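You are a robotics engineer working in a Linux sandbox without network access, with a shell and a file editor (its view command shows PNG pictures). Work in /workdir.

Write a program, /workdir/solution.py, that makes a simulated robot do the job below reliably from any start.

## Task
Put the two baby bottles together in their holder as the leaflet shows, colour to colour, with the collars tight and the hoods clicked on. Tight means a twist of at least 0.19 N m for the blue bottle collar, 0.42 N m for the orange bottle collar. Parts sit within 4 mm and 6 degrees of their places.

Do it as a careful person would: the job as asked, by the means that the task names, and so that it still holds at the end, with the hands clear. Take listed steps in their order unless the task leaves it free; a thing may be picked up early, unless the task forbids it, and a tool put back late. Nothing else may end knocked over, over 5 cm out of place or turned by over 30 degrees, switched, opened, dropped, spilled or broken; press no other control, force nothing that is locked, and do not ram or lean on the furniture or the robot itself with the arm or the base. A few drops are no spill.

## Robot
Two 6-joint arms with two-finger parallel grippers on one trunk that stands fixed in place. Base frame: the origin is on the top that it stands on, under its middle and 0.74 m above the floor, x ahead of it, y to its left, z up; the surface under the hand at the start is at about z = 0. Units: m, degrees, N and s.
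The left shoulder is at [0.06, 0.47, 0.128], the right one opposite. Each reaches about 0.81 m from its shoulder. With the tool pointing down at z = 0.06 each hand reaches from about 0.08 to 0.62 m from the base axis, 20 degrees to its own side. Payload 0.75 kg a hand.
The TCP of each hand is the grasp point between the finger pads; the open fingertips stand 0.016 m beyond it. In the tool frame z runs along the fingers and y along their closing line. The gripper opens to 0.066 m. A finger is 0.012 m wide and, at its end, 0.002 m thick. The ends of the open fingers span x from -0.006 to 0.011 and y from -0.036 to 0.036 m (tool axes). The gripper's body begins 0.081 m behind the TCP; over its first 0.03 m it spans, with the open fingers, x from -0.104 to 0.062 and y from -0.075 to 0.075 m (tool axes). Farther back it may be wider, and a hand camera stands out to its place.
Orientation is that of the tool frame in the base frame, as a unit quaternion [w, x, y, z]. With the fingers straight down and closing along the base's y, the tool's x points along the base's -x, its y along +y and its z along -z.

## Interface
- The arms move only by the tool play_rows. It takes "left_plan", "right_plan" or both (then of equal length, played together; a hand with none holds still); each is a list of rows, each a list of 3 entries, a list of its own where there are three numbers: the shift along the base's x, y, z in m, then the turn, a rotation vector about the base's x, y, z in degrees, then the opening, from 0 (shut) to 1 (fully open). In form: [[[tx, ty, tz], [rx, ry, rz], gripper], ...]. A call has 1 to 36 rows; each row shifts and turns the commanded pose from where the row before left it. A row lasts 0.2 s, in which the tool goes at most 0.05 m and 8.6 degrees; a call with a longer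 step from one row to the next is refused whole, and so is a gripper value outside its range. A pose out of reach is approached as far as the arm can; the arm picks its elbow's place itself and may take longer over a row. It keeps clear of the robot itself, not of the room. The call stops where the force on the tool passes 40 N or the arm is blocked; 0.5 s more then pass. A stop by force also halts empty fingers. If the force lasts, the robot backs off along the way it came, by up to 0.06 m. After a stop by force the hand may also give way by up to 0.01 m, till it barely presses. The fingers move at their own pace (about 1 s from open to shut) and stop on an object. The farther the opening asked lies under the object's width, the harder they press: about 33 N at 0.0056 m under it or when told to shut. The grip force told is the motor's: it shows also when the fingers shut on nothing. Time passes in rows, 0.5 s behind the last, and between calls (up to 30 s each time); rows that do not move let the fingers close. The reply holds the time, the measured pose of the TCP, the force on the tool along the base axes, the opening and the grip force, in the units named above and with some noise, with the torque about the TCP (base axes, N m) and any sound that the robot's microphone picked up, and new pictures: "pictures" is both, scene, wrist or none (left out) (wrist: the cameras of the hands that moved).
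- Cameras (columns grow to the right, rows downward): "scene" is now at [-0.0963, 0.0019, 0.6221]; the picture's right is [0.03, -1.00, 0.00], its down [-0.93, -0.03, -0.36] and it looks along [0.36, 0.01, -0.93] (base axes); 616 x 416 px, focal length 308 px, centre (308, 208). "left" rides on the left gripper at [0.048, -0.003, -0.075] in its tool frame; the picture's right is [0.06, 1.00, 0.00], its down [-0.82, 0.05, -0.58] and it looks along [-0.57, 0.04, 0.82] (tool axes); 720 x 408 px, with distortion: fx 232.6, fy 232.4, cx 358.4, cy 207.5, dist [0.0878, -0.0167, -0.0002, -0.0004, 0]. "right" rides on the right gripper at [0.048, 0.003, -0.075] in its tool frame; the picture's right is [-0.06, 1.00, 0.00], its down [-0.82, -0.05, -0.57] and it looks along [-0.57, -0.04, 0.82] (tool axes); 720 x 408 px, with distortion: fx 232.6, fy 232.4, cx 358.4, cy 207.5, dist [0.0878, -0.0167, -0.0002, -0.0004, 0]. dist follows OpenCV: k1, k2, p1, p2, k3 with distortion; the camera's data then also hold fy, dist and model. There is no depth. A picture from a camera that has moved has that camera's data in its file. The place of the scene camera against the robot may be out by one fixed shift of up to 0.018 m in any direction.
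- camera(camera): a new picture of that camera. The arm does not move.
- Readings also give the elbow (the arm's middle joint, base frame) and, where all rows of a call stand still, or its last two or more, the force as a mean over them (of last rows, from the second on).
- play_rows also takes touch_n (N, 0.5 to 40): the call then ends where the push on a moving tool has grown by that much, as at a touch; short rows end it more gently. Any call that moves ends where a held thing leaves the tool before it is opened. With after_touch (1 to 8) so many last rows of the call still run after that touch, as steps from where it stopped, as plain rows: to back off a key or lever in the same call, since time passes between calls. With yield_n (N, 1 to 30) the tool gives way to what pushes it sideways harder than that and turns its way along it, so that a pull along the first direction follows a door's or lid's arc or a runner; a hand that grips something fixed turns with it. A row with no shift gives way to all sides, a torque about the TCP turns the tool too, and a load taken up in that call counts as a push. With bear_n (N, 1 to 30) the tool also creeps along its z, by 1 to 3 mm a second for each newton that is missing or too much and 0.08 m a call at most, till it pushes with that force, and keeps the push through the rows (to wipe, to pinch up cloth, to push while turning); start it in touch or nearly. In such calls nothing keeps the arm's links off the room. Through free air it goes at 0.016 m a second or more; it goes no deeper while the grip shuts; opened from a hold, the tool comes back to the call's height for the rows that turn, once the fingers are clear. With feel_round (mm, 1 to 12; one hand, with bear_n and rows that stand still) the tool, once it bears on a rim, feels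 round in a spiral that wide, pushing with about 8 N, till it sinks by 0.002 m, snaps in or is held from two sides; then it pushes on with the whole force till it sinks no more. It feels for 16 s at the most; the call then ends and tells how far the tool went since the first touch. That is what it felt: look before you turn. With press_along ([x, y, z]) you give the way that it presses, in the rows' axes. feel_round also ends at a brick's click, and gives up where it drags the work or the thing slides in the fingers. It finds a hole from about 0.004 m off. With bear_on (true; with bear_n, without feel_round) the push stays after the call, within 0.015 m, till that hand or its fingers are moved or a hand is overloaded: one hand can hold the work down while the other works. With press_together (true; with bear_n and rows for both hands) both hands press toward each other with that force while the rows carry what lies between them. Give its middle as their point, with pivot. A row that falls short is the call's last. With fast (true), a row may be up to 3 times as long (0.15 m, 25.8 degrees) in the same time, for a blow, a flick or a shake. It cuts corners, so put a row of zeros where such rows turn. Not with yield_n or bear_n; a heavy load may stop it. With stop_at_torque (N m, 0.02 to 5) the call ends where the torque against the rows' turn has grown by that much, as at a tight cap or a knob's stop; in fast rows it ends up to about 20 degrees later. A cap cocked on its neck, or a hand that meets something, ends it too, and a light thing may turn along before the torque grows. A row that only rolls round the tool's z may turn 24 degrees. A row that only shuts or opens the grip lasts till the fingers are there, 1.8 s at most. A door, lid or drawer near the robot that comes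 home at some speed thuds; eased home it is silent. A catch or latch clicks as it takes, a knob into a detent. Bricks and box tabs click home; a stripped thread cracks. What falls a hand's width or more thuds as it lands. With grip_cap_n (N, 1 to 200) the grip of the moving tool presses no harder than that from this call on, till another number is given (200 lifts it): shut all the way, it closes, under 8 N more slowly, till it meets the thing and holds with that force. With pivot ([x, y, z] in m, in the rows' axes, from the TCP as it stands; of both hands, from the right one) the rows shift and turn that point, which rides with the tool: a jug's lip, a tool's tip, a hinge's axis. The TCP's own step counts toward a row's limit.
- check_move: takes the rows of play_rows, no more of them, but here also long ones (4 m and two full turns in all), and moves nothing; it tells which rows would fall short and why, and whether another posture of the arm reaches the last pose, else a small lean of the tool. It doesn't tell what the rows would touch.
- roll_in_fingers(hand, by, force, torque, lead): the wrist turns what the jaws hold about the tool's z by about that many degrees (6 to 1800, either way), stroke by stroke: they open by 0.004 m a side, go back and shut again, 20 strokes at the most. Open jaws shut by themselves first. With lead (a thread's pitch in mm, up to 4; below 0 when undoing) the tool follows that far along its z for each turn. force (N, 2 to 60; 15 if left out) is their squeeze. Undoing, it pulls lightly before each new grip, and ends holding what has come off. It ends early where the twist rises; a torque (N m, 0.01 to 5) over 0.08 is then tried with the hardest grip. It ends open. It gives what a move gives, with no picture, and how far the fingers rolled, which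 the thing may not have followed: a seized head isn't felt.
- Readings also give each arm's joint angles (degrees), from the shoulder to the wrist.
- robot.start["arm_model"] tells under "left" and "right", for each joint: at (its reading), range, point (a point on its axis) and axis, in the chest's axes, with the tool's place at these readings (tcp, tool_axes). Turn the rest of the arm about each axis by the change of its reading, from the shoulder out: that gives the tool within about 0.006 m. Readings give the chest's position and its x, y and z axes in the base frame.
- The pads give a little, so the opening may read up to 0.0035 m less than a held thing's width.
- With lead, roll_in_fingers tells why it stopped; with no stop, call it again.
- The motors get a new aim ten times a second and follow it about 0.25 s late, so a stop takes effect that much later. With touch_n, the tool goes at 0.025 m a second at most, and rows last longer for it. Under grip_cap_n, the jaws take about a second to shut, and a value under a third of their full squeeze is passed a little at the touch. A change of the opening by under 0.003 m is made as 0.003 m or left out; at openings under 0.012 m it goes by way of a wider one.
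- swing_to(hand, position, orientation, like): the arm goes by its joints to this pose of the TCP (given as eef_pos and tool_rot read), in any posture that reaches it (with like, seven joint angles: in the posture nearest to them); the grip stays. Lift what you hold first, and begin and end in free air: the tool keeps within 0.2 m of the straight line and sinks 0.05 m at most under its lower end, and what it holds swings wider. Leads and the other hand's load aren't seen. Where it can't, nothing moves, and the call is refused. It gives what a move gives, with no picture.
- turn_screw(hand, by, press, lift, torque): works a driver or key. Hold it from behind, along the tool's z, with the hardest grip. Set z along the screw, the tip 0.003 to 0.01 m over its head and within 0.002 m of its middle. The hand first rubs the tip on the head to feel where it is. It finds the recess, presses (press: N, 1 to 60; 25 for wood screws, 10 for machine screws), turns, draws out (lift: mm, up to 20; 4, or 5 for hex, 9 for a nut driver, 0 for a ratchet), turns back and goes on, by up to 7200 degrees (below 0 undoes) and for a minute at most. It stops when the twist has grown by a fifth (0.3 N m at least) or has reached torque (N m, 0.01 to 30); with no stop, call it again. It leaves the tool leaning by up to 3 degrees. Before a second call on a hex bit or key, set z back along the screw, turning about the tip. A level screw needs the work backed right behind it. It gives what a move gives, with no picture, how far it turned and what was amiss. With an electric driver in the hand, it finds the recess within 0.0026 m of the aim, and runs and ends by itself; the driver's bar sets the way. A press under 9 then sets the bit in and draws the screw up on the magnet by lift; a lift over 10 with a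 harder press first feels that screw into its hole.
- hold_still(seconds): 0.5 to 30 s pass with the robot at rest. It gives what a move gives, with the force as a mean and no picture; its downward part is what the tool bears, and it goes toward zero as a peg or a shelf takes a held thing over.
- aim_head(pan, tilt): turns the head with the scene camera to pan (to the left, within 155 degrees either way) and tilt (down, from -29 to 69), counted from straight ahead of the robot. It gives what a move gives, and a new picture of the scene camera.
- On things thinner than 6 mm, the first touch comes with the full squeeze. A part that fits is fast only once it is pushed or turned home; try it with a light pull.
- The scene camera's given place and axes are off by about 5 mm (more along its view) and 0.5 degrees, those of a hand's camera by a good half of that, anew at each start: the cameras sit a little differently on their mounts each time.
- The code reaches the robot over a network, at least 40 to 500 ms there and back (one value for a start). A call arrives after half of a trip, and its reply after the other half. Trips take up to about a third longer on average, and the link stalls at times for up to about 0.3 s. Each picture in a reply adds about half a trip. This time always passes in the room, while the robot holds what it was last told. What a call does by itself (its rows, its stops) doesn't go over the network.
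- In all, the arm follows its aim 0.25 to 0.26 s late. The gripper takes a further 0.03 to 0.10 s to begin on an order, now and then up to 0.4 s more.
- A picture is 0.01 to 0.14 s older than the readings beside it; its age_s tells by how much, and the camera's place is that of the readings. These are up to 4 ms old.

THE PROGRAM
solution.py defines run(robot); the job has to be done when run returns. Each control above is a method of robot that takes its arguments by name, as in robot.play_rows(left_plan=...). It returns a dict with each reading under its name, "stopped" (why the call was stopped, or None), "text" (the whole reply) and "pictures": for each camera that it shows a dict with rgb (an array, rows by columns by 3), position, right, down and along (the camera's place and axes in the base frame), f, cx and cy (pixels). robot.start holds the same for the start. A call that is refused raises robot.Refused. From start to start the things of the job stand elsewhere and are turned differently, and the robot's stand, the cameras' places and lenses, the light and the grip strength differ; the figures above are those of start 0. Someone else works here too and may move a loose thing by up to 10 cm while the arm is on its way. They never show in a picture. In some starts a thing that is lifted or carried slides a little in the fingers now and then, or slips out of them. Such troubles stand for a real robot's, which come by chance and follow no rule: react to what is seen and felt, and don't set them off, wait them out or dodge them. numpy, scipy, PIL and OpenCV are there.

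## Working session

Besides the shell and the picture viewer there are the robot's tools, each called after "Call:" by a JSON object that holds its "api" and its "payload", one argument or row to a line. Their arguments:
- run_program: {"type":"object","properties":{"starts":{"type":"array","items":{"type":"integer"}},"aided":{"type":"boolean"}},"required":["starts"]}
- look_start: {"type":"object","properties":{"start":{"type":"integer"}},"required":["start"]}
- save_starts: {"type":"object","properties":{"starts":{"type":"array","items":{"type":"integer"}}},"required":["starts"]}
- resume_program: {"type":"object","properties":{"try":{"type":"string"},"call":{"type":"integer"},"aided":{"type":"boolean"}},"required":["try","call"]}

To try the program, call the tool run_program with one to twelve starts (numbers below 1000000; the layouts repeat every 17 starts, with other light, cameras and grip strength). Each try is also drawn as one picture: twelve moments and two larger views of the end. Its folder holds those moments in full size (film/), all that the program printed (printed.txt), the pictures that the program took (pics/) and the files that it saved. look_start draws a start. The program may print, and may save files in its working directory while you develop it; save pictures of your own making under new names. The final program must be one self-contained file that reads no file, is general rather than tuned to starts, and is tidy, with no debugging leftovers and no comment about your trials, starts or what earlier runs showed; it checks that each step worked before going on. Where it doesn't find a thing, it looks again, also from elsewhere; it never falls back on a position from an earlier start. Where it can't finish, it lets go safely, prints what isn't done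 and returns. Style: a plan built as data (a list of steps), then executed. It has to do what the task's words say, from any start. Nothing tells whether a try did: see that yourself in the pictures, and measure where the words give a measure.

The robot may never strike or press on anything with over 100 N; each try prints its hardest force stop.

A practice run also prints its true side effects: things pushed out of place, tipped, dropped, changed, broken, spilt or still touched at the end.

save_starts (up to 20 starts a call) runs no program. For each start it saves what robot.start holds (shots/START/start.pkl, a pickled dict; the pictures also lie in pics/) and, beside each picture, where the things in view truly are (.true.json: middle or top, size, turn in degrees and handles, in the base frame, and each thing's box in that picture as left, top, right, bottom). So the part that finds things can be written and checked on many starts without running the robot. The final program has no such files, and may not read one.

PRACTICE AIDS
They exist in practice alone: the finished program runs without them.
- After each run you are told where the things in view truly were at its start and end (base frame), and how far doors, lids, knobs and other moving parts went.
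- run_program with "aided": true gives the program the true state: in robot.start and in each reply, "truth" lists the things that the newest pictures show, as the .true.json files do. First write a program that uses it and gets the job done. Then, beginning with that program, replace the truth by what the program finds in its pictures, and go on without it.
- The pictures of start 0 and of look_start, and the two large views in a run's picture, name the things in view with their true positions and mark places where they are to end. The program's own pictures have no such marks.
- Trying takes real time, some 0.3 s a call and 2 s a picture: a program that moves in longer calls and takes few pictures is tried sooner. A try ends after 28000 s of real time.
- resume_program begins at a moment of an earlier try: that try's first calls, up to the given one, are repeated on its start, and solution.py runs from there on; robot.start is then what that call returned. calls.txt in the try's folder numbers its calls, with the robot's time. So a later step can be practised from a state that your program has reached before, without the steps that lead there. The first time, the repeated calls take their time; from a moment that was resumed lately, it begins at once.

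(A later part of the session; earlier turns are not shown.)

Call:
{"api": "run_program", "payload": {
  "starts": [100,101,102,103,104,105,106,107,108,109,110,111],
  "aided": false
}}

```text
start 100: the program ran to its end; ended at 1056 s after 550 calls; force stops 0; side effects: none; picture: runs/030_start100/film.png
truly, at the start (base frame, m): bottle holder middle [0.203, -0.032, 0.015], turned -91.0 degrees; blue baby bottle middle [0.249, 0.151, 0.058], turned -33.0 degrees; bottle teat middle [0.039, 0.138, 0.021], turned -31.0 degrees; orange baby bottle middle [0.321, -0.234, 0.058], turned 3.0 degrees; bottle teat middle [0.225, -0.233, 0.021], turned 25.0 degrees; orange handle ring middle [0.344, -0.375, 0.025], turned 114.0 degrees; blue bottle collar middle [0.083, -0.089, 0.009], turned 25.0 degrees; blue bottle hood middle [0.239, 0.261, 0.022], turned -51.0 degrees; orange bottle collar middle [0.142, 0.258, 0.009], turned -120.0 degrees; orange bottle hood middle [0.179, -0.321, 0.022], turned -100.0 degrees; leaflet middle [0.475, 0.079, 0.133], turned -101.0 degrees
truly, at the end (base frame, m): bottle holder middle [0.203, -0.033, 0.015], turned -91.0 degrees; blue baby bottle middle [0.204, 0.027, 0.064], turned -68.0 degrees; orange baby bottle middle [0.203, -0.092, 0.064], turned 91.0 degrees; bottle teat middle [0.203, -0.091, 0.137], turned 97.0 degrees; orange handle ring middle [0.203, -0.092, 0.085], turned -92.0 degrees; blue bottle collar middle [0.204, 0.027, 0.119], turned 5.0 degrees; blue bottle hood middle [0.204, 0.027, 0.143], turned -82.0 degrees; orange bottle collar middle [0.203, -0.092, 0.118], turned -62.0 degrees; orange bottle hood middle [0.203, -0.092, 0.143], turned -85.0 degrees; mug middle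 [0.53, 0.52, 0.048], turned -50.0 degrees; leaflet middle [0.475, 0.079, 0.133], turned -101.0 degrees
Both bottles are put together.

start 101: the program ran to its end; ended at 1182 s after 527 calls; force stops 0; side effects: none; picture: runs/030_start101/film.png
truly, at the start (base frame, m): bottle holder middle [0.25, 0.058, 0.015], turned 58.0 degrees; blue baby bottle middle [0.055, 0.118, 0.058], turned -68.0 degrees; bottle teat middle [0.045, 0.315, 0.021], turned 16.0 degrees; orange baby bottle middle [0.034, -0.224, 0.058], turned 55.0 degrees; bottle teat middle [0.286, -0.257, 0.021], turned -8.0 degrees; orange handle ring middle [0.281, -0.14, 0.025], turned -179.0 degrees; blue bottle collar middle [0.204, -0.297, 0.009], turned -22.0 degrees; blue bottle hood middle [0.144, 0.304, 0.022], turned -176.0 degrees; orange bottle collar middle [0.07, 0.201, 0.009], turned -71.0 degrees; orange bottle hood middle [0.271, -0.384, 0.022], turned -80.0 degrees; leaflet middle [0.47, -0.055, 0.133], turned -92.0 degrees
truly, at the end (base frame, m): bottle holder middle [0.251, 0.058, 0.015], turned 57.0 degrees; blue baby bottle middle [0.283, 0.108, 0.064], turned -86.0 degrees; orange baby bottle middle [0.219, 0.008, 0.064], turned -68.0 degrees; orange handle ring middle [0.219, 0.008, 0.085], turned -123.0 degrees; blue bottle collar middle [0.283, 0.108, 0.119], turned 96.0 degrees; blue bottle hood middle [0.283, 0.108, 0.143], turned -179.0 degrees; orange bottle collar middle [0.219, 0.008, 0.118], turned -153.0 degrees; orange bottle hood middle [0.219, 0.008, 0.143], turned -36.0 degrees; mug middle [0.53, 0.52, 0.048], turned -50.0 degrees; leaflet middle [0.47, -0.055, 0.133], turned -92.0 degrees
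Both bottles are put together.

start 102: the program ran to its end; ended at 1165 s after 522 calls; force stops 0; side effects: none; picture: runs/030_start102/film.png
truly, at the start (base frame, m): bottle holder middle [0.133, -0.049, 0.015], turned -91.0 degrees; blue baby bottle middle [0.117, 0.133, 0.058], turned 179.0 degrees; bottle teat middle [0.097, 0.241, 0.021], turned 99.0 degrees; orange baby bottle middle [0.24, -0.238, 0.058], turned 61.0 degrees; bottle teat middle [0.014, -0.147, 0.021], turned 0.0 degrees; orange handle ring middle [0.157, -0.336, 0.025], turned -180.0 degrees; blue bottle collar middle [0.245, -0.15, 0.009], turned -111.0 degrees; blue bottle hood middle [0.247, 0.182, 0.022], turned 15.0 degrees; orange bottle collar middle [0.151, 0.319, 0.009], turned -113.0 degrees; orange bottle hood middle [-0.003, -0.253, 0.022], turned 128.0 degrees; leaflet middle [0.405, -0.119, 0.133], turned -88.0 degrees; mug middle [0.48, 0.47, 0.048], turned -50.0 degrees
truly, at the end (base frame, m): bottle holder middle [0.134, -0.049, 0.015], turned -91.0 degrees; blue baby bottle middle [0.135, 0.012, 0.064], turned 162.0 degrees; orange baby bottle middle [0.133, -0.108, 0.064], turned -26.0 degrees; bottle teat middle [0.133, -0.108, 0.137], turned 172.0 degrees; orange handle ring middle [0.133, -0.108, 0.085], turned 87.0 degrees; blue bottle collar middle [0.135, 0.012, 0.119], turned -115.0 degrees; blue bottle hood middle [0.135, 0.012, 0.143], turned 1.0 degrees; orange bottle collar middle [0.133, -0.108, 0.118], turned -21.0 degrees; orange bottle hood middle [0.133, -0.108, 0.143], turned 101.0 degrees; mug middle [0.48, 0.47, 0.048], turned -50.0 degrees; leaflet middle [0.405, -0.119, 0.133], turned -88.0 degrees
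Both bottles are put together.

start 103: the program ran to its end; ended at 1129 s after 563 calls; force stops 0; side effects: none; picture: runs/030_start103/film.png
truly, at the start (base frame, m): bottle holder middle [0.188, -0.098, 0.015], turned -89.0 degrees; blue baby bottle middle [0.07, 0.126, 0.058], turned 123.0 degrees; bottle teat middle [0.064, 0.237, 0.021], turned -154.0 degrees; orange baby bottle middle [0.309, -0.204, 0.058], turned -161.0 degrees; bottle teat middle [0.075, -0.242, 0.021], turned -31.0 degrees; orange handle ring middle [0.246, -0.494, 0.025], turned 132.0 degrees; blue bottle collar middle [0.119, -0.329, 0.009], turned -84.0 degrees; blue bottle hood middle [0.208, 0.282, 0.022], turned 79.0 degrees; orange bottle collar middle [0.296, 0.14, 0.009], turned -34.0 degrees; orange bottle hood middle [0.333, -0.29, 0.022], turned -177.0 degrees; mug middle [0.53, 0.42, 0.048], turned -50.0 degrees; leaflet middle [0.487, -0.166, 0.133], turned -92.0 degrees
truly, at the end (base frame, m): bottle holder middle [0.188, -0.098, 0.015], turned -89.0 degrees; blue baby bottle middle [0.187, -0.039, 0.064], turned 85.0 degrees; orange baby bottle middle [0.188, -0.157, 0.064], turned 99.0 degrees; bottle teat middle [0.188, -0.157, 0.137], turned 178.0 degrees; orange handle ring middle [0.188, -0.157, 0.085], turned 79.0 degrees; blue bottle collar middle [0.187, -0.039, 0.119], turned -149.0 degrees; blue bottle hood middle [0.187, -0.039, 0.143], turned 66.0 degrees; orange bottle collar middle [0.188, -0.157, 0.118], turned -163.0 degrees; orange bottle hood middle [0.188, -0.157, 0.143], turned -149.0 degrees; mug middle [0.53, 0.42, 0.048], turned -50.0 degrees; leaflet middle [0.487, -0.166, 0.133], turned -92.0 degrees
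Trying to review the work: the orange collar is not where it was
Trying to review the work: the orange collar is not where it was
Not done: review the work

start 104: the program ran to its end; ended at 1340 s after 559 calls; force stops 0; side effects: none; picture: runs/030_start104/film.png
truly, at the start (base frame, m): bottle holder middle [0.158, 0.047, 0.015], turned 99.0 degrees; blue baby bottle middle [0.024, 0.121, 0.058], turned 76.0 degrees; bottle teat middle [0.276, 0.097, 0.021], turned -132.0 degrees; orange baby bottle middle [0.041, -0.168, 0.058], turned 0.0 degrees; bottle teat middle [0.238, -0.211, 0.021], turned -121.0 degrees; orange handle ring middle [0.43, -0.282, 0.025], turned 179.0 degrees; blue bottle collar middle [-0.007, -0.322, 0.009], turned -41.0 degrees; blue bottle hood middle [0.212, 0.222, 0.022], turned -106.0 degrees; orange bottle collar middle [0.272, 0.332, 0.009], turned 72.0 degrees; orange bottle hood middle [0.123, -0.337, 0.022], turned -132.0 degrees; leaflet middle [0.461, 0.058, 0.133], turned -93.0 degrees
truly, at the end (base frame, m): bottle holder middle [0.158, 0.048, 0.015], turned 99.0 degrees; blue baby bottle middle [0.149, 0.107, 0.064], turned 20.0 degrees; orange baby bottle middle [0.169, -0.011, 0.064], turned -83.0 degrees; orange handle ring middle [0.168, -0.011, 0.085], turned 98.0 degrees; blue bottle collar middle [0.149, 0.107, 0.119], turned 59.0 degrees; blue bottle hood middle [0.149, 0.107, 0.143], turned -127.0 degrees; orange bottle collar middle [0.169, -0.011, 0.118], turned -54.0 degrees; orange bottle hood middle [0.169, -0.011, 0.143], turned -48.0 degrees; mug middle [0.53, 0.52, 0.048], turned -50.0 degrees; leaflet middle [0.461, 0.058, 0.133], turned -93.0 degrees
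Trying to fit the blue collar: the blue collar cannot be put down in this grip
Both bottles are put together.

start 105: the program ran to its end; ended at 1054 s after 531 calls; force stops 0; side effects: none; picture: runs/030_start105/film.png
truly, at the start (base frame, m): bottle holder middle [0.175, -0.029, 0.015], turned 102.0 degrees; blue baby bottle middle [0.077, 0.231, 0.058], turned -172.0 degrees; bottle teat middle [0.323, 0.273, 0.021], turned -180.0 degrees; orange baby bottle middle [0.315, -0.087, 0.058], turned 165.0 degrees; bottle teat middle [0.208, 0.135, 0.021], turned -7.0 degrees; orange handle ring middle [0.218, -0.243, 0.025], turned 173.0 degrees; blue bottle collar middle [0.22, -0.464, 0.009], turned -30.0 degrees; blue bottle hood middle [0.24, 0.274, 0.022], turned 40.0 degrees; orange bottle collar middle [0.311, 0.102, 0.009], turned 94.0 degrees; orange bottle hood middle [0.063, -0.21, 0.022], turned 36.0 degrees; leaflet middle [0.491, -0.05, 0.133], turned -97.0 degrees
truly, at the end (base frame, m): bottle holder middle [0.175, -0.029, 0.015], turned 102.0 degrees; blue baby bottle middle [0.164, 0.029, 0.064], turned 127.0 degrees; orange baby bottle middle [0.187, -0.087, 0.064], turned 89.0 degrees; bottle teat middle [0.187, -0.087, 0.137], turned -128.0 degrees; orange handle ring middle [0.187, -0.087, 0.085], turned 102.0 degrees; blue bottle collar middle [0.164, 0.029, 0.119], turned 88.0 degrees; blue bottle hood middle [0.164, 0.029, 0.143], turned 7.0 degrees; orange bottle collar middle [0.187, -0.087, 0.118], turned -11.0 degrees; orange bottle hood middle [0.187, -0.087, 0.143], turned 17.0 degrees; mug middle [0.53, 0.52, 0.048], turned -50.0 degrees
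Both bottles are put together.

start 106: the program ran to its end; ended at 1221 s after 584 calls; force stops 0; side effects: none; picture: runs/030_start106/film.png
truly, at the start (base frame, m): bottle holder middle [0.185, 0.138, 0.015], turned -86.0 degrees; blue baby bottle middle [0.292, -0.033, 0.058], turned 179.0 degrees; bottle teat middle [0.209, 0.512, 0.021], turned -112.0 degrees; orange baby bottle middle [0.15, -0.247, 0.058], turned -159.0 degrees; bottle teat middle [0.091, -0.006, 0.021], turned -169.0 degrees; orange handle ring middle [-0.011, -0.218, 0.025], turned -105.0 degrees; blue bottle collar middle [0.272, -0.197, 0.009], turned 49.0 degrees; blue bottle hood middle [0.295, 0.242, 0.022], turned 37.0 degrees; orange bottle collar middle [0.286, 0.354, 0.009], turned -19.0 degrees; orange bottle hood middle [0.085, -0.118, 0.022], turned -115.0 degrees; leaflet middle [0.491, 0.051, 0.133], turned -96.0 degrees; mug middle [0.53, 0.62, 0.048], turned -50.0 degrees
truly, at the end (base frame, m): bottle holder middle [0.186, 0.139, 0.015], turned -87.0 degrees; blue baby bottle middle [0.182, 0.197, 0.064], turned 93.0 degrees; orange baby bottle middle [0.189, 0.079, 0.064], turned 113.0 degrees; orange handle ring middle [0.189, 0.078, 0.085], turned -87.0 degrees; blue bottle collar middle [0.182, 0.197, 0.119], turned -33.0 degrees; blue bottle hood middle [0.182, 0.197, 0.143], turned 11.0 degrees; orange bottle collar middle [0.189, 0.079, 0.118], turned -152.0 degrees; orange bottle hood middle [0.189, 0.079, 0.143], turned -102.0 degrees; mug middle [0.53, 0.62, 0.048], turned -50.0 degrees
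Both bottles are put together.

start 107: the program ran to its end; ended at 1323 s after 543 calls; force stops 0; side effects: none; picture: runs/030_start107/film.png
truly, at the start (base frame, m): bottle holder middle [0.174, -0.012, 0.015], turned -85.0 degrees; blue baby bottle middle [0.042, 0.118, 0.058], turned 82.0 degrees; bottle teat middle [0.282, -0.044, 0.021], turned 91.0 degrees; orange baby bottle middle [0.282, 0.072, 0.058], turned -6.0 degrees; bottle teat middle [0.075, -0.126, 0.021], turned 15.0 degrees; orange handle ring middle [0.161, -0.219, 0.025], turned -108.0 degrees; blue bottle collar middle [0.031, -0.334, 0.009], turned 180.0 degrees; blue bottle hood middle [0.256, 0.179, 0.022], turned -167.0 degrees; orange bottle collar middle [0.157, 0.25, 0.009], turned -148.0 degrees; orange bottle hood middle [0.256, -0.3, 0.022], turned 130.0 degrees; leaflet middle [0.446, 0.024, 0.133], turned -89.0 degrees
truly, at the end (base frame, m): bottle holder middle [0.174, -0.012, 0.015], turned -86.0 degrees; blue baby bottle middle [0.169, 0.049, 0.064], turned 35.0 degrees; orange baby bottle middle [0.179, -0.071, 0.064], turned -95.0 degrees; bottle teat middle [0.178, -0.071, 0.137], turned -59.0 degrees; orange handle ring middle [0.178, -0.071, 0.085], turned 94.0 degrees; blue bottle collar middle [0.169, 0.049, 0.119], turned -122.0 degrees; blue bottle hood middle [0.169, 0.049, 0.143], turned -179.0 degrees; orange bottle collar middle [0.179, -0.071, 0.118], turned 138.0 degrees; orange bottle hood middle [0.179, -0.071, 0.143], turned 164.0 degrees; mug middle [0.53, 0.52, 0.048], turned -50.0 degrees
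Both bottles are put together.

start 108: the program ran to its end; ended at 1174 s after 538 calls; force stops 0; side effects: none; picture: runs/030_start108/film.png
truly, at the start (base frame, m): bottle holder middle [0.193, 0.08, 0.015], turned 72.0 degrees; blue baby bottle middle [0.258, 0.386, 0.058], turned 55.0 degrees; bottle teat middle [0.038, 0.21, 0.021], turned -57.0 degrees; orange baby bottle middle [0.322, -0.084, 0.058], turned 103.0 degrees; bottle teat middle [0.058, -0.173, 0.021], turned -170.0 degrees; orange handle ring middle [0.221, -0.435, 0.025], turned -127.0 degrees; blue bottle collar middle [0.038, -0.281, 0.009], turned 71.0 degrees; blue bottle hood middle [0.137, 0.299, 0.022], turned -37.0 degrees; orange bottle collar middle [0.244, 0.275, 0.009], turned -22.0 degrees; orange bottle hood middle [0.181, -0.138, 0.022], turned -61.0 degrees; leaflet middle [0.488, -0.024, 0.133], turned -93.0 degrees
truly, at the end (base frame, m): bottle holder middle [0.193, 0.08, 0.015], turned 72.0 degrees; blue baby bottle middle [0.212, 0.137, 0.064], turned -43.0 degrees; orange baby bottle middle [0.175, 0.023, 0.064], turned -12.0 degrees; orange handle ring middle [0.175, 0.024, 0.085], turned -108.0 degrees; blue bottle collar middle [0.212, 0.137, 0.119], turned 131.0 degrees; blue bottle hood middle [0.212, 0.137, 0.143], turned -41.0 degrees; orange bottle collar middle [0.175, 0.023, 0.118], turned -180.0 degrees; orange bottle hood middle [0.175, 0.023, 0.143], turned -41.0 degrees; mug middle [0.53, 0.52, 0.048], turned -50.0 degrees
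Both bottles are put together.

start 109: the program ran to its end; ended at 1216 s after 592 calls; force stops 0; side effects: none; picture: runs/030_start109/film.png
truly, at the start (base frame, m): bottle holder middle [0.164, 0.094, 0.015], turned -99.0 degrees; blue baby bottle middle [0.209, 0.482, 0.058], turned 166.0 degrees; bottle teat middle [0.165, 0.289, 0.021], turned 14.0 degrees; orange baby bottle middle [0.292, -0.058, 0.058], turned 18.0 degrees; bottle teat middle [0.006, -0.184, 0.021], turned -115.0 degrees; orange handle ring middle [0.108, -0.094, 0.025], turned 159.0 degrees; blue bottle collar middle [0.146, -0.188, 0.009], turned 20.0 degrees; blue bottle hood middle [0.302, 0.329, 0.022], turned 164.0 degrees; orange bottle collar middle [0.296, 0.078, 0.009], turned -179.0 degrees; orange bottle hood middle [0.037, -0.295, 0.022], turned -22.0 degrees; leaflet middle [0.461, 0.046, 0.133], turned -93.0 degrees
truly, at the end (base frame, m): bottle holder middle [0.165, 0.095, 0.015], turned -100.0 degrees; blue baby bottle middle [0.175, 0.153, 0.064], turned 21.0 degrees; orange baby bottle middle [0.155, 0.037, 0.064], turned -82.0 degrees; orange handle ring middle [0.155, 0.037, 0.085], turned -101.0 degrees; blue bottle collar middle [0.175, 0.153, 0.119], turned -47.0 degrees; blue bottle hood middle [0.175, 0.153, 0.143], turned 123.0 degrees; orange bottle collar middle [0.155, 0.037, 0.118], turned 36.0 degrees; orange bottle hood middle [0.155, 0.037, 0.143], turned -64.0 degrees; mug middle [0.53, 0.62, 0.048], turned -50.0 degrees
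Trying to fit the handle ring: the handle ring is not where it was
Both bottles are put together.

start 110: the program ran to its end; ended at 1156 s after 528 calls; force stops 0; side effects: none; picture: runs/030_start110/film.png
truly, at the start (base frame, m): bottle holder middle [0.244, 0.06, 0.015], turned -91.0 degrees; blue baby bottle middle [0.018, 0.302, 0.058], turned -157.0 degrees; bottle teat middle [0.167, 0.327, 0.021], turned -69.0 degrees; orange baby bottle middle [0.033, -0.164, 0.058], turned -59.0 degrees; bottle teat middle [0.124, -0.018, 0.021], turned 62.0 degrees; orange handle ring middle [0.348, -0.267, 0.025], turned -139.0 degrees; blue bottle collar middle [0.033, -0.273, 0.009], turned -34.0 degrees; blue bottle hood middle [0.037, 0.199, 0.022], turned -162.0 degrees; orange bottle collar middle [0.271, 0.392, 0.009], turned 169.0 degrees; orange bottle hood middle [0.131, -0.299, 0.022], turned 171.0 degrees; leaflet middle [0.454, 0.094, 0.133], turned -84.0 degrees; mug middle [0.53, 0.62, 0.048], turned -50.0 degrees
truly, at the end (base frame, m): bottle holder middle [0.244, 0.061, 0.015], turned -91.0 degrees; blue baby bottle middle [0.245, 0.119, 0.064], turned 175.0 degrees; orange baby bottle middle [0.242, 0.001, 0.064], turned -151.0 degrees; orange handle ring middle [0.242, 0.001, 0.085], turned 89.0 degrees; blue bottle collar middle [0.245, 0.119, 0.119], turned 13.0 degrees; blue bottle hood middle [0.245, 0.119, 0.143], turned -132.0 degrees; orange bottle collar middle [0.242, 0.001, 0.118], turned 46.0 degrees; orange bottle hood middle [0.242, 0.001, 0.143], turned -176.0 degrees; mug middle [0.53, 0.62, 0.048], turned -50.0 degrees; leaflet middle [0.454, 0.094, 0.133], turned -84.0 degrees
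Both bottles are put together.

start 111: the program ran to its end; ended at 1444 s after 639 calls; force stops 0; side effects: none; picture: runs/030_start111/film.png
truly, at the start (base frame, m): bottle holder middle [0.286, 0.189, 0.015], turned 75.0 degrees; blue baby bottle middle [0.153, 0.044, 0.058], turned -18.0 degrees; bottle teat middle [0.171, 0.226, 0.021], turned 68.0 degrees; orange baby bottle middle [0.0, -0.104, 0.058], turned -147.0 degrees; bottle teat middle [0.308, -0.166, 0.021], turned 43.0 degrees; orange handle ring middle [0.216, -0.392, 0.025], turned -32.0 degrees; blue bottle collar middle [0.214, -0.119, 0.009], turned 79.0 degrees; blue bottle hood middle [0.13, 0.331, 0.022], turned -143.0 degrees; orange bottle collar middle [0.064, 0.093, 0.009], turned 162.0 degrees; orange bottle hood middle [0.096, -0.266, 0.022], turned 133.0 degrees; leaflet middle [0.486, 0.006, 0.133], turned -86.0 degrees
truly, at the end (base frame, m): bottle holder middle [0.285, 0.193, 0.015], turned 75.0 degrees; blue baby bottle middle [0.3, 0.251, 0.064], turned -114.0 degrees; orange baby bottle middle [0.271, 0.136, 0.064], turned 109.0 degrees; orange handle ring middle [0.27, 0.136, 0.085], turned 74.0 degrees; blue bottle collar middle [0.3, 0.251, 0.119], turned -18.0 degrees; blue bottle hood middle [0.3, 0.251, 0.143], turned -145.0 degrees; orange bottle collar middle [0.271, 0.136, 0.118], turned 125.0 degrees; orange bottle hood middle [0.271, 0.136, 0.143], turned 152.0 degrees; mug middle [0.53, 0.57, 0.048], turned -50.0 degrees
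Trying to fit the orange teat: the orange teat is not where it was
Both bottles are put together.
```

View /workdir/runs/030_start103/film.png

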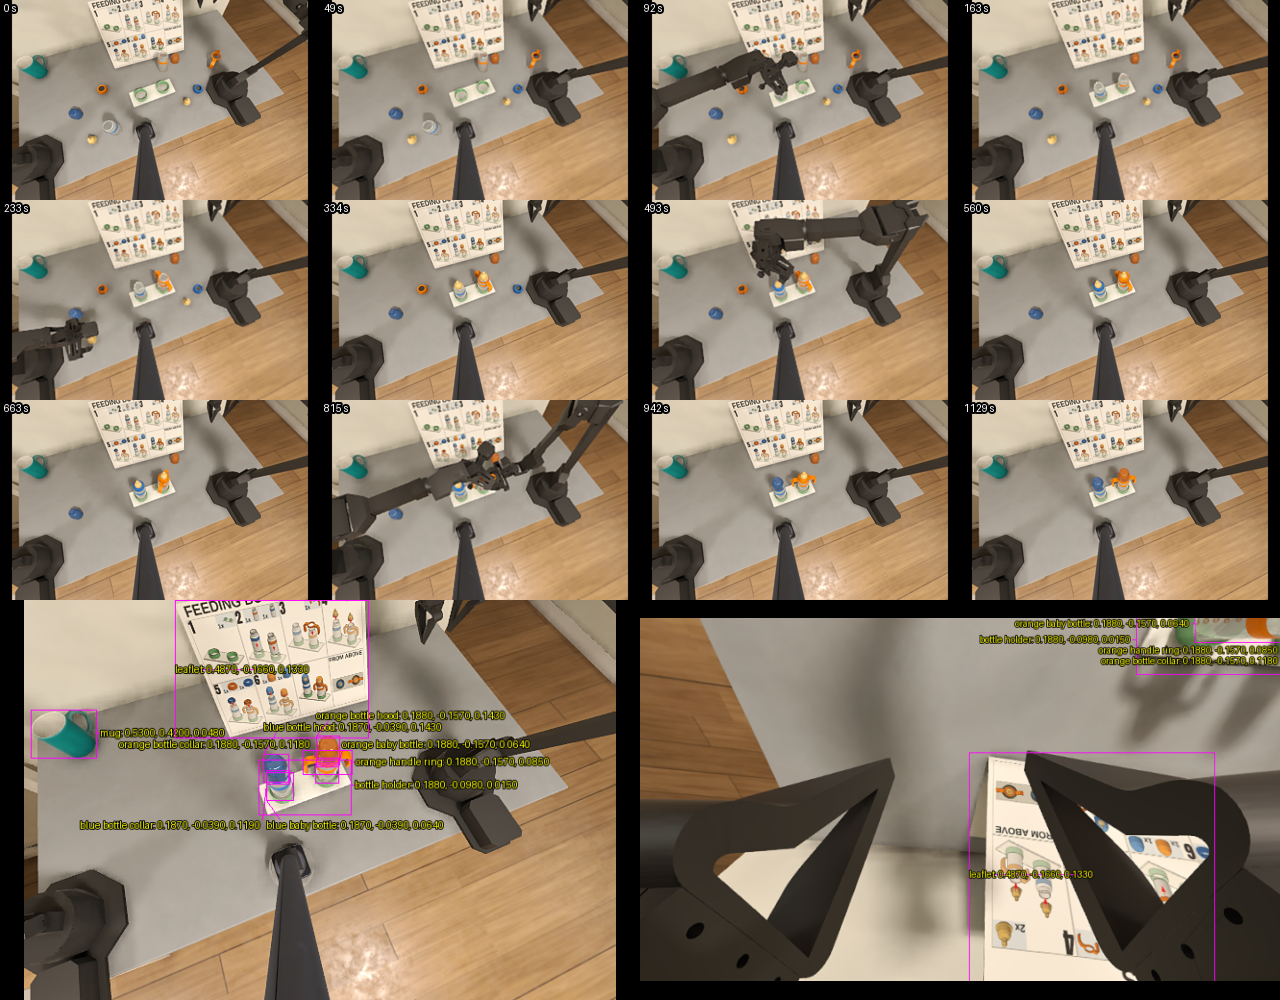

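```bash
cd /workdir; ls runs/030_start103 | head; ls runs/030_start103/pics | tail -50 | grep png | tr '\n' ' '; tail -130 runs/030_start103/calls.txt | cut -c1-150 | head -130
```

```text
calls.txt
film
film.png
pics
printed.txt
solution.py
518_scene.png 522_right.png 525_right.png 531_right.png 534_right.png 537_right.png 543_right.png 547_right.png 562_right.png 567_right.png 572_right.png 574_scene.png 577_right.png 579_right.png 580_right.png 581_right.png 586_right.png 591_right.png 596_right.png 598_scene.png 602_right.png 606_right.png 608_right.png 609_right.png 610_right.png 434 882.8 s camera
435 884.5 s play_rows
436 886.1 s play_rows
437 888.1 s play_rows
438 890.8 s play_rows
439 890.9 s check_move
440 896.1 s play_rows
441 896.2 s camera
442 897.1 s check_move
443 899.3 s play_rows
444 899.4 s camera
445 901.8 s play_rows
446 904.0 s play_rows
447 904.1 s camera
448 906.7 s play_rows
449 908.9 s play_rows
450 910.3 s play_rows
451 911.7 s play_rows
452 911.8 s camera
453 914.8 s play_rows
454 914.9 s check_move
455 917.1 s play_rows
456 917.2 s camera
457 919.3 s play_rows
458 921.1 s play_rows
459 922.4 s play_rows
460 923.6 s play_rows
461 924.8 s play_rows
462 926.0 s play_rows
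463 927.2 s play_rows
464 928.6 s play_rows
465 930.4 s play_rows
466 932.2 s play_rows
467 940.1 s play_rows
468 941.9 s play_rows
469 942.0 s camera
470 942.7 s check_move
471 943.5 s swing_to
472 947.7 s play_rows
473 947.8 s camera
474 949.5 s play_rows
475 952.2 s play_rows
476 952.2 s camera
477 954.0 s play_rows
478 956.4 s play_rows
479 959.0 s play_rows
480 959.1 s check_move
481 965.4 s play_rows
482 965.5 s camera
483 966.3 s check_move
484 969.8 s play_rows
485 969.9 s camera
486 972.4 s play_rows
487 974.6 s play_rows
488 974.7 s camera
489 977.5 s play_rows
490 979.1 s play_rows
491 981.3 s play_rows
492 982.7 s play_rows
493 984.1 s play_rows
494 984.2 s camera
495 987.3 s play_rows
496 987.5 s check_move
497 989.9 s play_rows
498 990.0 s camera
499 992.1 s play_rows
500 994.0 s play_rows
501 995.2 s play_rows
502 996.4 s play_rows
503 997.6 s play_rows
504 998.8 s play_rows
505 1000.0 s play_rows
506 1001.2 s play_rows
507 1002.6 s play_rows
508 1004.4 s play_rows
509 1006.2 s play_rows
510 1006.4 s check_move
511 1009.0 s play_rows
512 1009.1 s camera
513 1016.9 s play_rows
514 1017.1 s check_move
515 1017.9 s swing_to
516 1022.3 s play_rows
517 1022.4 s camera
518 1027.8 s play_rows
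519 1027.9 s check_move
520 1028.8 s swing_to
521 1033.4 s play_rows
522 1033.5 s camera
523 1039.8 s play_rows
524 1039.9 s camera
525 1041.2 s swing_to
526 1047.2 s play_rows
527 1047.3 s camera
528 1049.8 s play_rows
529 1049.9 s camera
530 1051.0 s camera
531 1051.4 s camera
532 1055.3 s hold_still
533 1058.1 s play_rows
534 1058.3 s check_move
535 1061.0 s play_rows
536 1061.0 s camera
537 1068.8 s play_rows
538 1069.0 s check_move
539 1069.8 s swing_to
540 1074.2 s play_rows
541 1074.3 s camera
542 1079.7 s play_rows
543 1079.9 s check_move
544 1080.7 s swing_to
545 1085.1 s play_rows
546 1085.2 s camera
547 1091.7 s play_rows
548 1091.8 s camera
549 1092.3 s check_move
550 1093.1 s swing_to
551 1097.7 s play_rows
552 1097.8 s camera
553 1104.3 s play_rows
554 1105.2 s swing_to
555 1111.2 s play_rows
556 1111.3 s camera
557 1113.9 s play_rows
558 1114.0 s camera
559 1115.0 s camera
560 1115.5 s camera
561 1119.4 s hold_still
562 1122.2 s play_rows
563 1128.7 s play_rows
```

```bash
cd /workdir && ls runs/030_start103/pics | grep png | tail -48 | tr '\n' ' '; cat dev/mont.py | head -30; cat dev/hooks.py | head -120
```

```text
386_right.png 390_scene.png 396_left.png 399_left.png 405_right.png 407_right.png 419_right.png 424_scene.png 430_right.png 433_right.png 442_left.png 445_left.png 446_left.png 467_left.png 468_left.png 475_scene.png 479_left.png 482_left.png 489_left.png 492_left.png 495_left.png 500_left.png 504_left.png 518_scene.png 522_right.png 525_right.png 531_right.png 534_right.png 537_right.png 543_right.png 547_right.png 562_right.png 567_right.png 572_right.png 574_scene.png 577_right.png 579_right.png 580_right.png 581_right.png 586_right.png 591_right.png 596_right.png 598_scene.png 602_right.png 606_right.png 608_right.png 609_right.png 610_right.png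 import sys
from PIL import Image, ImageDraw
def mont(files,out,cols=2,scale=1,crop=None):
    ims=[]
    for f in files:
        im=Image.open(f).convert('RGB')
        if crop: im=im.crop(crop)
        if scale!=1: im=im.resize((int(im.width*scale),int(im.height*scale)),Image.LANCZOS)
        ImageDraw.Draw(im).text((3,3),'/'.join(f.split('/')[-3:]),fill=(255,255,0))
        ims.append(im)
    w=max(i.width for i in ims);h=max(i.height for i in ims)
    M=Image.new('RGB',(w*min(cols,len(ims)),h*((len(ims)+cols-1)//cols)))
    for k,i in enumerate(ims): M.paste(i,((k%cols)*w,(k//cols)*h))
    M.save(out)
if __name__=='__main__':
    import argparse
    a=argparse.ArgumentParser();a.add_argument('files',nargs='+');a.add_argument('-o',default='tmp/m.png');a.add_argument('-c',type=int,default=2);a.add_argument('-s',type=float,default=1);a.add_argument('-k',default=None)
    a=a.parse_args()
    mont(a.files,a.o,a.c,a.s,tuple(map(int,a.k.split(','))) if a.k else None)


# ======== DEV hooks
import pickle, os, time, sys, glob, traceback
np.set_printoptions(precision=2, suppress=True, linewidth=220)
_LOG = []; _N = {'calls': 0, 'pics': 0}; _LINES = []
def _fmt(a):
    if isinstance(a, np.ndarray): return str(np.round(a, 3 if abs(a).max(initial=0) < 0.7 else 1).tolist())
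    return f'{a:.4g}' if isinstance(a, float) else str(a)
def _log(*a):
    with open('log.txt', 'a') as f: f.write(f"{_N['calls']} " + ' '.join(map(_fmt, a)) + '\n')
Room.log = lambda self, *a: _log(*a)
_print = print
def print(*a):
    _log('PRINT', *a); _print(_N['calls'], *[str(x)[:160] for x in a])
_HALF = {'teat': .0205, 'holder': .015, 'ring': -.0191, 'mug': .048, 'bottle': .0575, 'collar': .0085, 'hood': .022}
def _true(truth, b):
    k = b.name.split()[-1]; c = apply(b.pose(), _HALF[k] * Z)
    T = [t for t in truth if t['name'].split()[-1] == k and (k not in ('bottle', 'collar', 'hood') or t['name'].split()[0] == b.name.split()[0])]
    if not T: return None
    t = min(T, key=lambda t: norm(t['centre'] - c)); return t, (c - t['centre']) / MM
def _short(n): return ''.join(w[0] for w in n.split()[:-1]) + n.split()[-1][:4]
def _bodies(room):
    B = {'head': room.head, 'leaflet': room.leaflet, **room.things}
    for a in room.arms: B.update({a.hand + 'cam': a.camera, a.hand + 'grasp': a.grasp, a.hand + 'f0': a.fingers[0], a.hand + 'f1': a.fingers[1]})
    return B
def _state(room):
    B = _bodies(room); names = {id(b): n for n, b in B.items()}; names.update({id(a): 'ARM' + a.hand for a in room.arms}); names[id(None)] = None
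    return dict(mean=room.belief.mean.copy(), cov=room.belief.cov.copy(),
                bodies={n: (names[id(b.parent)], b.base.copy(), b.known, b.at, 1) for n, b in B.items()}, doubtful=[n for n, b in B.items() if b.doubtful],
                arms={a.hand: dict({k: v for k, v in vars(a).items() if isinstance(v, (np.ndarray, float, bool, int))}, held=names[id(a.held)]) for a in room.arms})
def _restore(room, S):
    B = _bodies(room); B.update({'ARM' + a.hand: a for a in room.arms}); B[None] = None
    room.belief.mean, room.belief.cov = S['mean'].copy(), S['cov'].copy()
    for n, (p, base, known, at, sq) in S['bodies'].items():
        b = B[n]; b.parent, b.base, b.known, b.at = B[p], base, known, at
        b.doubtful = n in S.get('doubtful', [])
    for a in room.arms: vars(a).update(pickle.loads(pickle.dumps(S['arms'][a.hand]))); a.held = B[a.held]
_snap = Room.snap
def snap(self, arm=None):
    S = _state(self); p = _snap(self, arm); _N['pics'] += 1; d = self.reply['pictures'][p.camera.name]; p.rgb = d['rgb']
    if not OFFLINE:
        os.makedirs('st', exist_ok=True)
        pickle.dump(dict(state=S, cam=p.camera.name, data=dict(d, rgb=cv2.imencode('.png', d['rgb'])[1]), truth=self.reply.get('truth')), open(f"st/{_N['calls']}.pkl", 'wb'))
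    return p
Room.snap = snap
def report(self, pic, fits):
    o = []; cam = pic.camera.place(); truth = self.reply.get('truth') or []
    for b in sorted(fits, key=lambda b: norm(b.place() - cam)):
        s = f'{_short(b.name)} {fits[b]:.2f}'; t = b.name != 'finger' and _true(truth, b); near = norm(b.place() - cam) < 0.22
        if t and (near or norm(t[1]) > 12) and b.name != 'mug': s += f' {np.round(t[1], 1).tolist()} t{tilt(b.pose()) / DEG:.1f}/{t[0]["tilt"]}'
        if t and near and b.name == 'handle ring': s += f' yaw{wrap(heading(b.pose()[:, 0]) - t[0]["yaw"] * DEG, np.pi) / DEG:.1f}'
        if near or fits[b] < 0.7 or '[' in s: o.append(s)
    _log('look', pic.camera.name, f'n={len(fits)}', '; '.join(o), 'UNKNOWN' * any(not t.known for t in self.things.values() if t.name != 'mug'), *[_short(n) for n, t in self.things.items() if not t.known and n != 'mug'])
    self.last = pic, fits
Room.report = report
def guess_log(self, pic, b, guess, score):
    t = _true(self.reply.get('truth') or [], b)
    _log('    guess', b.name, round(guess[1][0] / MM, 1), f'{score:.2f}', f't{tilt(b.pose()) / DEG:.1f}', *([f'/{t[0]["tilt"]}', np.round(t[1], 1).tolist()] if t else []))
Room.guess_log = guess_log
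_note = Arm.note
def note(self, reply):
    self.reply = reply; _note(self, reply)
    _LOG.append((_N['calls'], self.hand, getattr(self, 'aim', None), self.read, self.pose(), {k: v for k, v in reply.items() if k not in ('pictures', 'text', 'arm_model')}))
    extra = [x for x in reply.get('text', '').split('\n') if x and not x.startswith(('left_', 'right_', 'time_s', 'chest', 'head', 'left joints', 'right joints', 'pictures', 'stops so'))]
    if extra and _N['calls']: _log('   !!', str(extra)[:400])
Arm.note = note
_settle = Arm.settle
def settle(self, goal, within, point=(0, 0, 0)):
    n = _N['calls']; _settle(self, goal, within, point); _log('  settle', _N['calls'] - n, 'calls', goal[:3, 3], 'miss', np.round((apply(self.pose(), point) - apply(goal, point)) / MM, 1).tolist())
Arm.settle = settle
def twist_log(self, arm, done):
    r = arm.reply; o = self.other(arm); T = []
    if AIDED and TWIST_TRUTH: T = [(_short(t['name']), t['centre'][2], t['yaw'], t['tilt']) for t in self.robot.camera(camera='scene')['truth'] if norm(t['centre'][:2] - arm.pose()[:2, 3]) < 0.02 and 'teat' not in t['name']]
    _log('  twist', done / DEG, arm.twist, 'j6', (arm.aim - arm.read)[5] * 10, 'other', r[o.hand + '_ft_torque'][2], 'F', r.get(arm.hand + '_mean force'), arm.pose()[:3, 3] / MM, *T)
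Room.twist_log = twist_log
DROPS = {}
def _drop(job, arm, when):
    key = int(round(job.robot.start['left_eef_pos'][0] * 1e4)); D = DROPS.get(key, DROPS.get(0, {})); n = arm.held.name
    if D.get(n, (0,))[0] == when:
        _, z, ang = D.pop(n); P = arm.pose()
        if when == 'take': arm.glide(shifted(P, z * Z) @ frame(rotation=turn(-ang * DEG * Y)))
        arm.set_opening(WIDEST); arm.set_opening(0); raise Trouble('dev drop')
_take, _check_hold = Job.take, Job.check_hold
def take(self, arm, thing, grip): _take(self, arm, thing, grip); _drop(self, arm, 'take')
def check_hold(self, arm, target=None): _drop(self, arm, 'over' if target else 'aside'); _check_hold(self, arm, target)
Job.take, Job.check_hold = take, check_hold
class _Counted:
    def __init__(s, rb): s._rb = rb
    def __getattr__(s, k):
        v = getattr(s._rb, k)
        if k in ('start', 'Refused'): return v
        def call(*a, **kw):
            _N['calls'] += 1; return v(*a, **kw)
        return call
OFFLINE = False; AIDED = False; TWIST_TRUTH = False; RESUME = None; STOP = None
def dev_start(job):
    global AIDED
    AIDED = 'truth' in job.robot.start
    if RESUME:
        S = pickle.load(open(f'/workdir/runs/{RESUME[0]}/st/step{RESUME[1]}.pkl', 'rb')); _restore(job.room, S['state']); job.done = {s for s in PLAN if tuple(s) in S['done']}; _N['calls'] = RESUME[1]
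class _Stop(Exception): pass
def dev_step(job, step):
    os.makedirs('st', exist_ok=True); pickle.dump(dict(state=_state(job.room), done={tuple(s) for s in job.done}), open(f"st/step{_N['calls']}.pkl", 'wb'))
    _log('STEP', *step, 'pics', _N['pics'], 't', max(a.reply['time_s'] for a in job.arms), 'cpu', time.process_time())
    if step[1:] == STOP: raise _Stop
_run = run
def run(robot):
    if 'pictures' not in robot.start or 'left' not in robot.start['pictures'] or 'right' not in robot.start['pictures']:
        robot.start['pictures'] = {h: robot.camera(camera=h)['pictures'][h] for h in ('left', 'right')}
    t0 = time.time()
    try: _run(_Counted(robot))
    except _Stop: pass
    finally:
        pickle.dump(_LOG, open('log.pkl', 'wb')); print('pics', _N['pics'], 'real', round(time.time() - t0), 'cpu', round(time.process_time()))
```

```bash
cd /workdir; rm -f tmp/m.png; P=runs/030_start103/pics; python3 dev/mont.py $P/475_scene.png $P/479_left.png $P/482_left.png $P/467_left.png $P/468_left.png $P/572_right.png $P/577_right.png $P/579_right.png -c 2 -s 0.9
```

```text
(no output)
```

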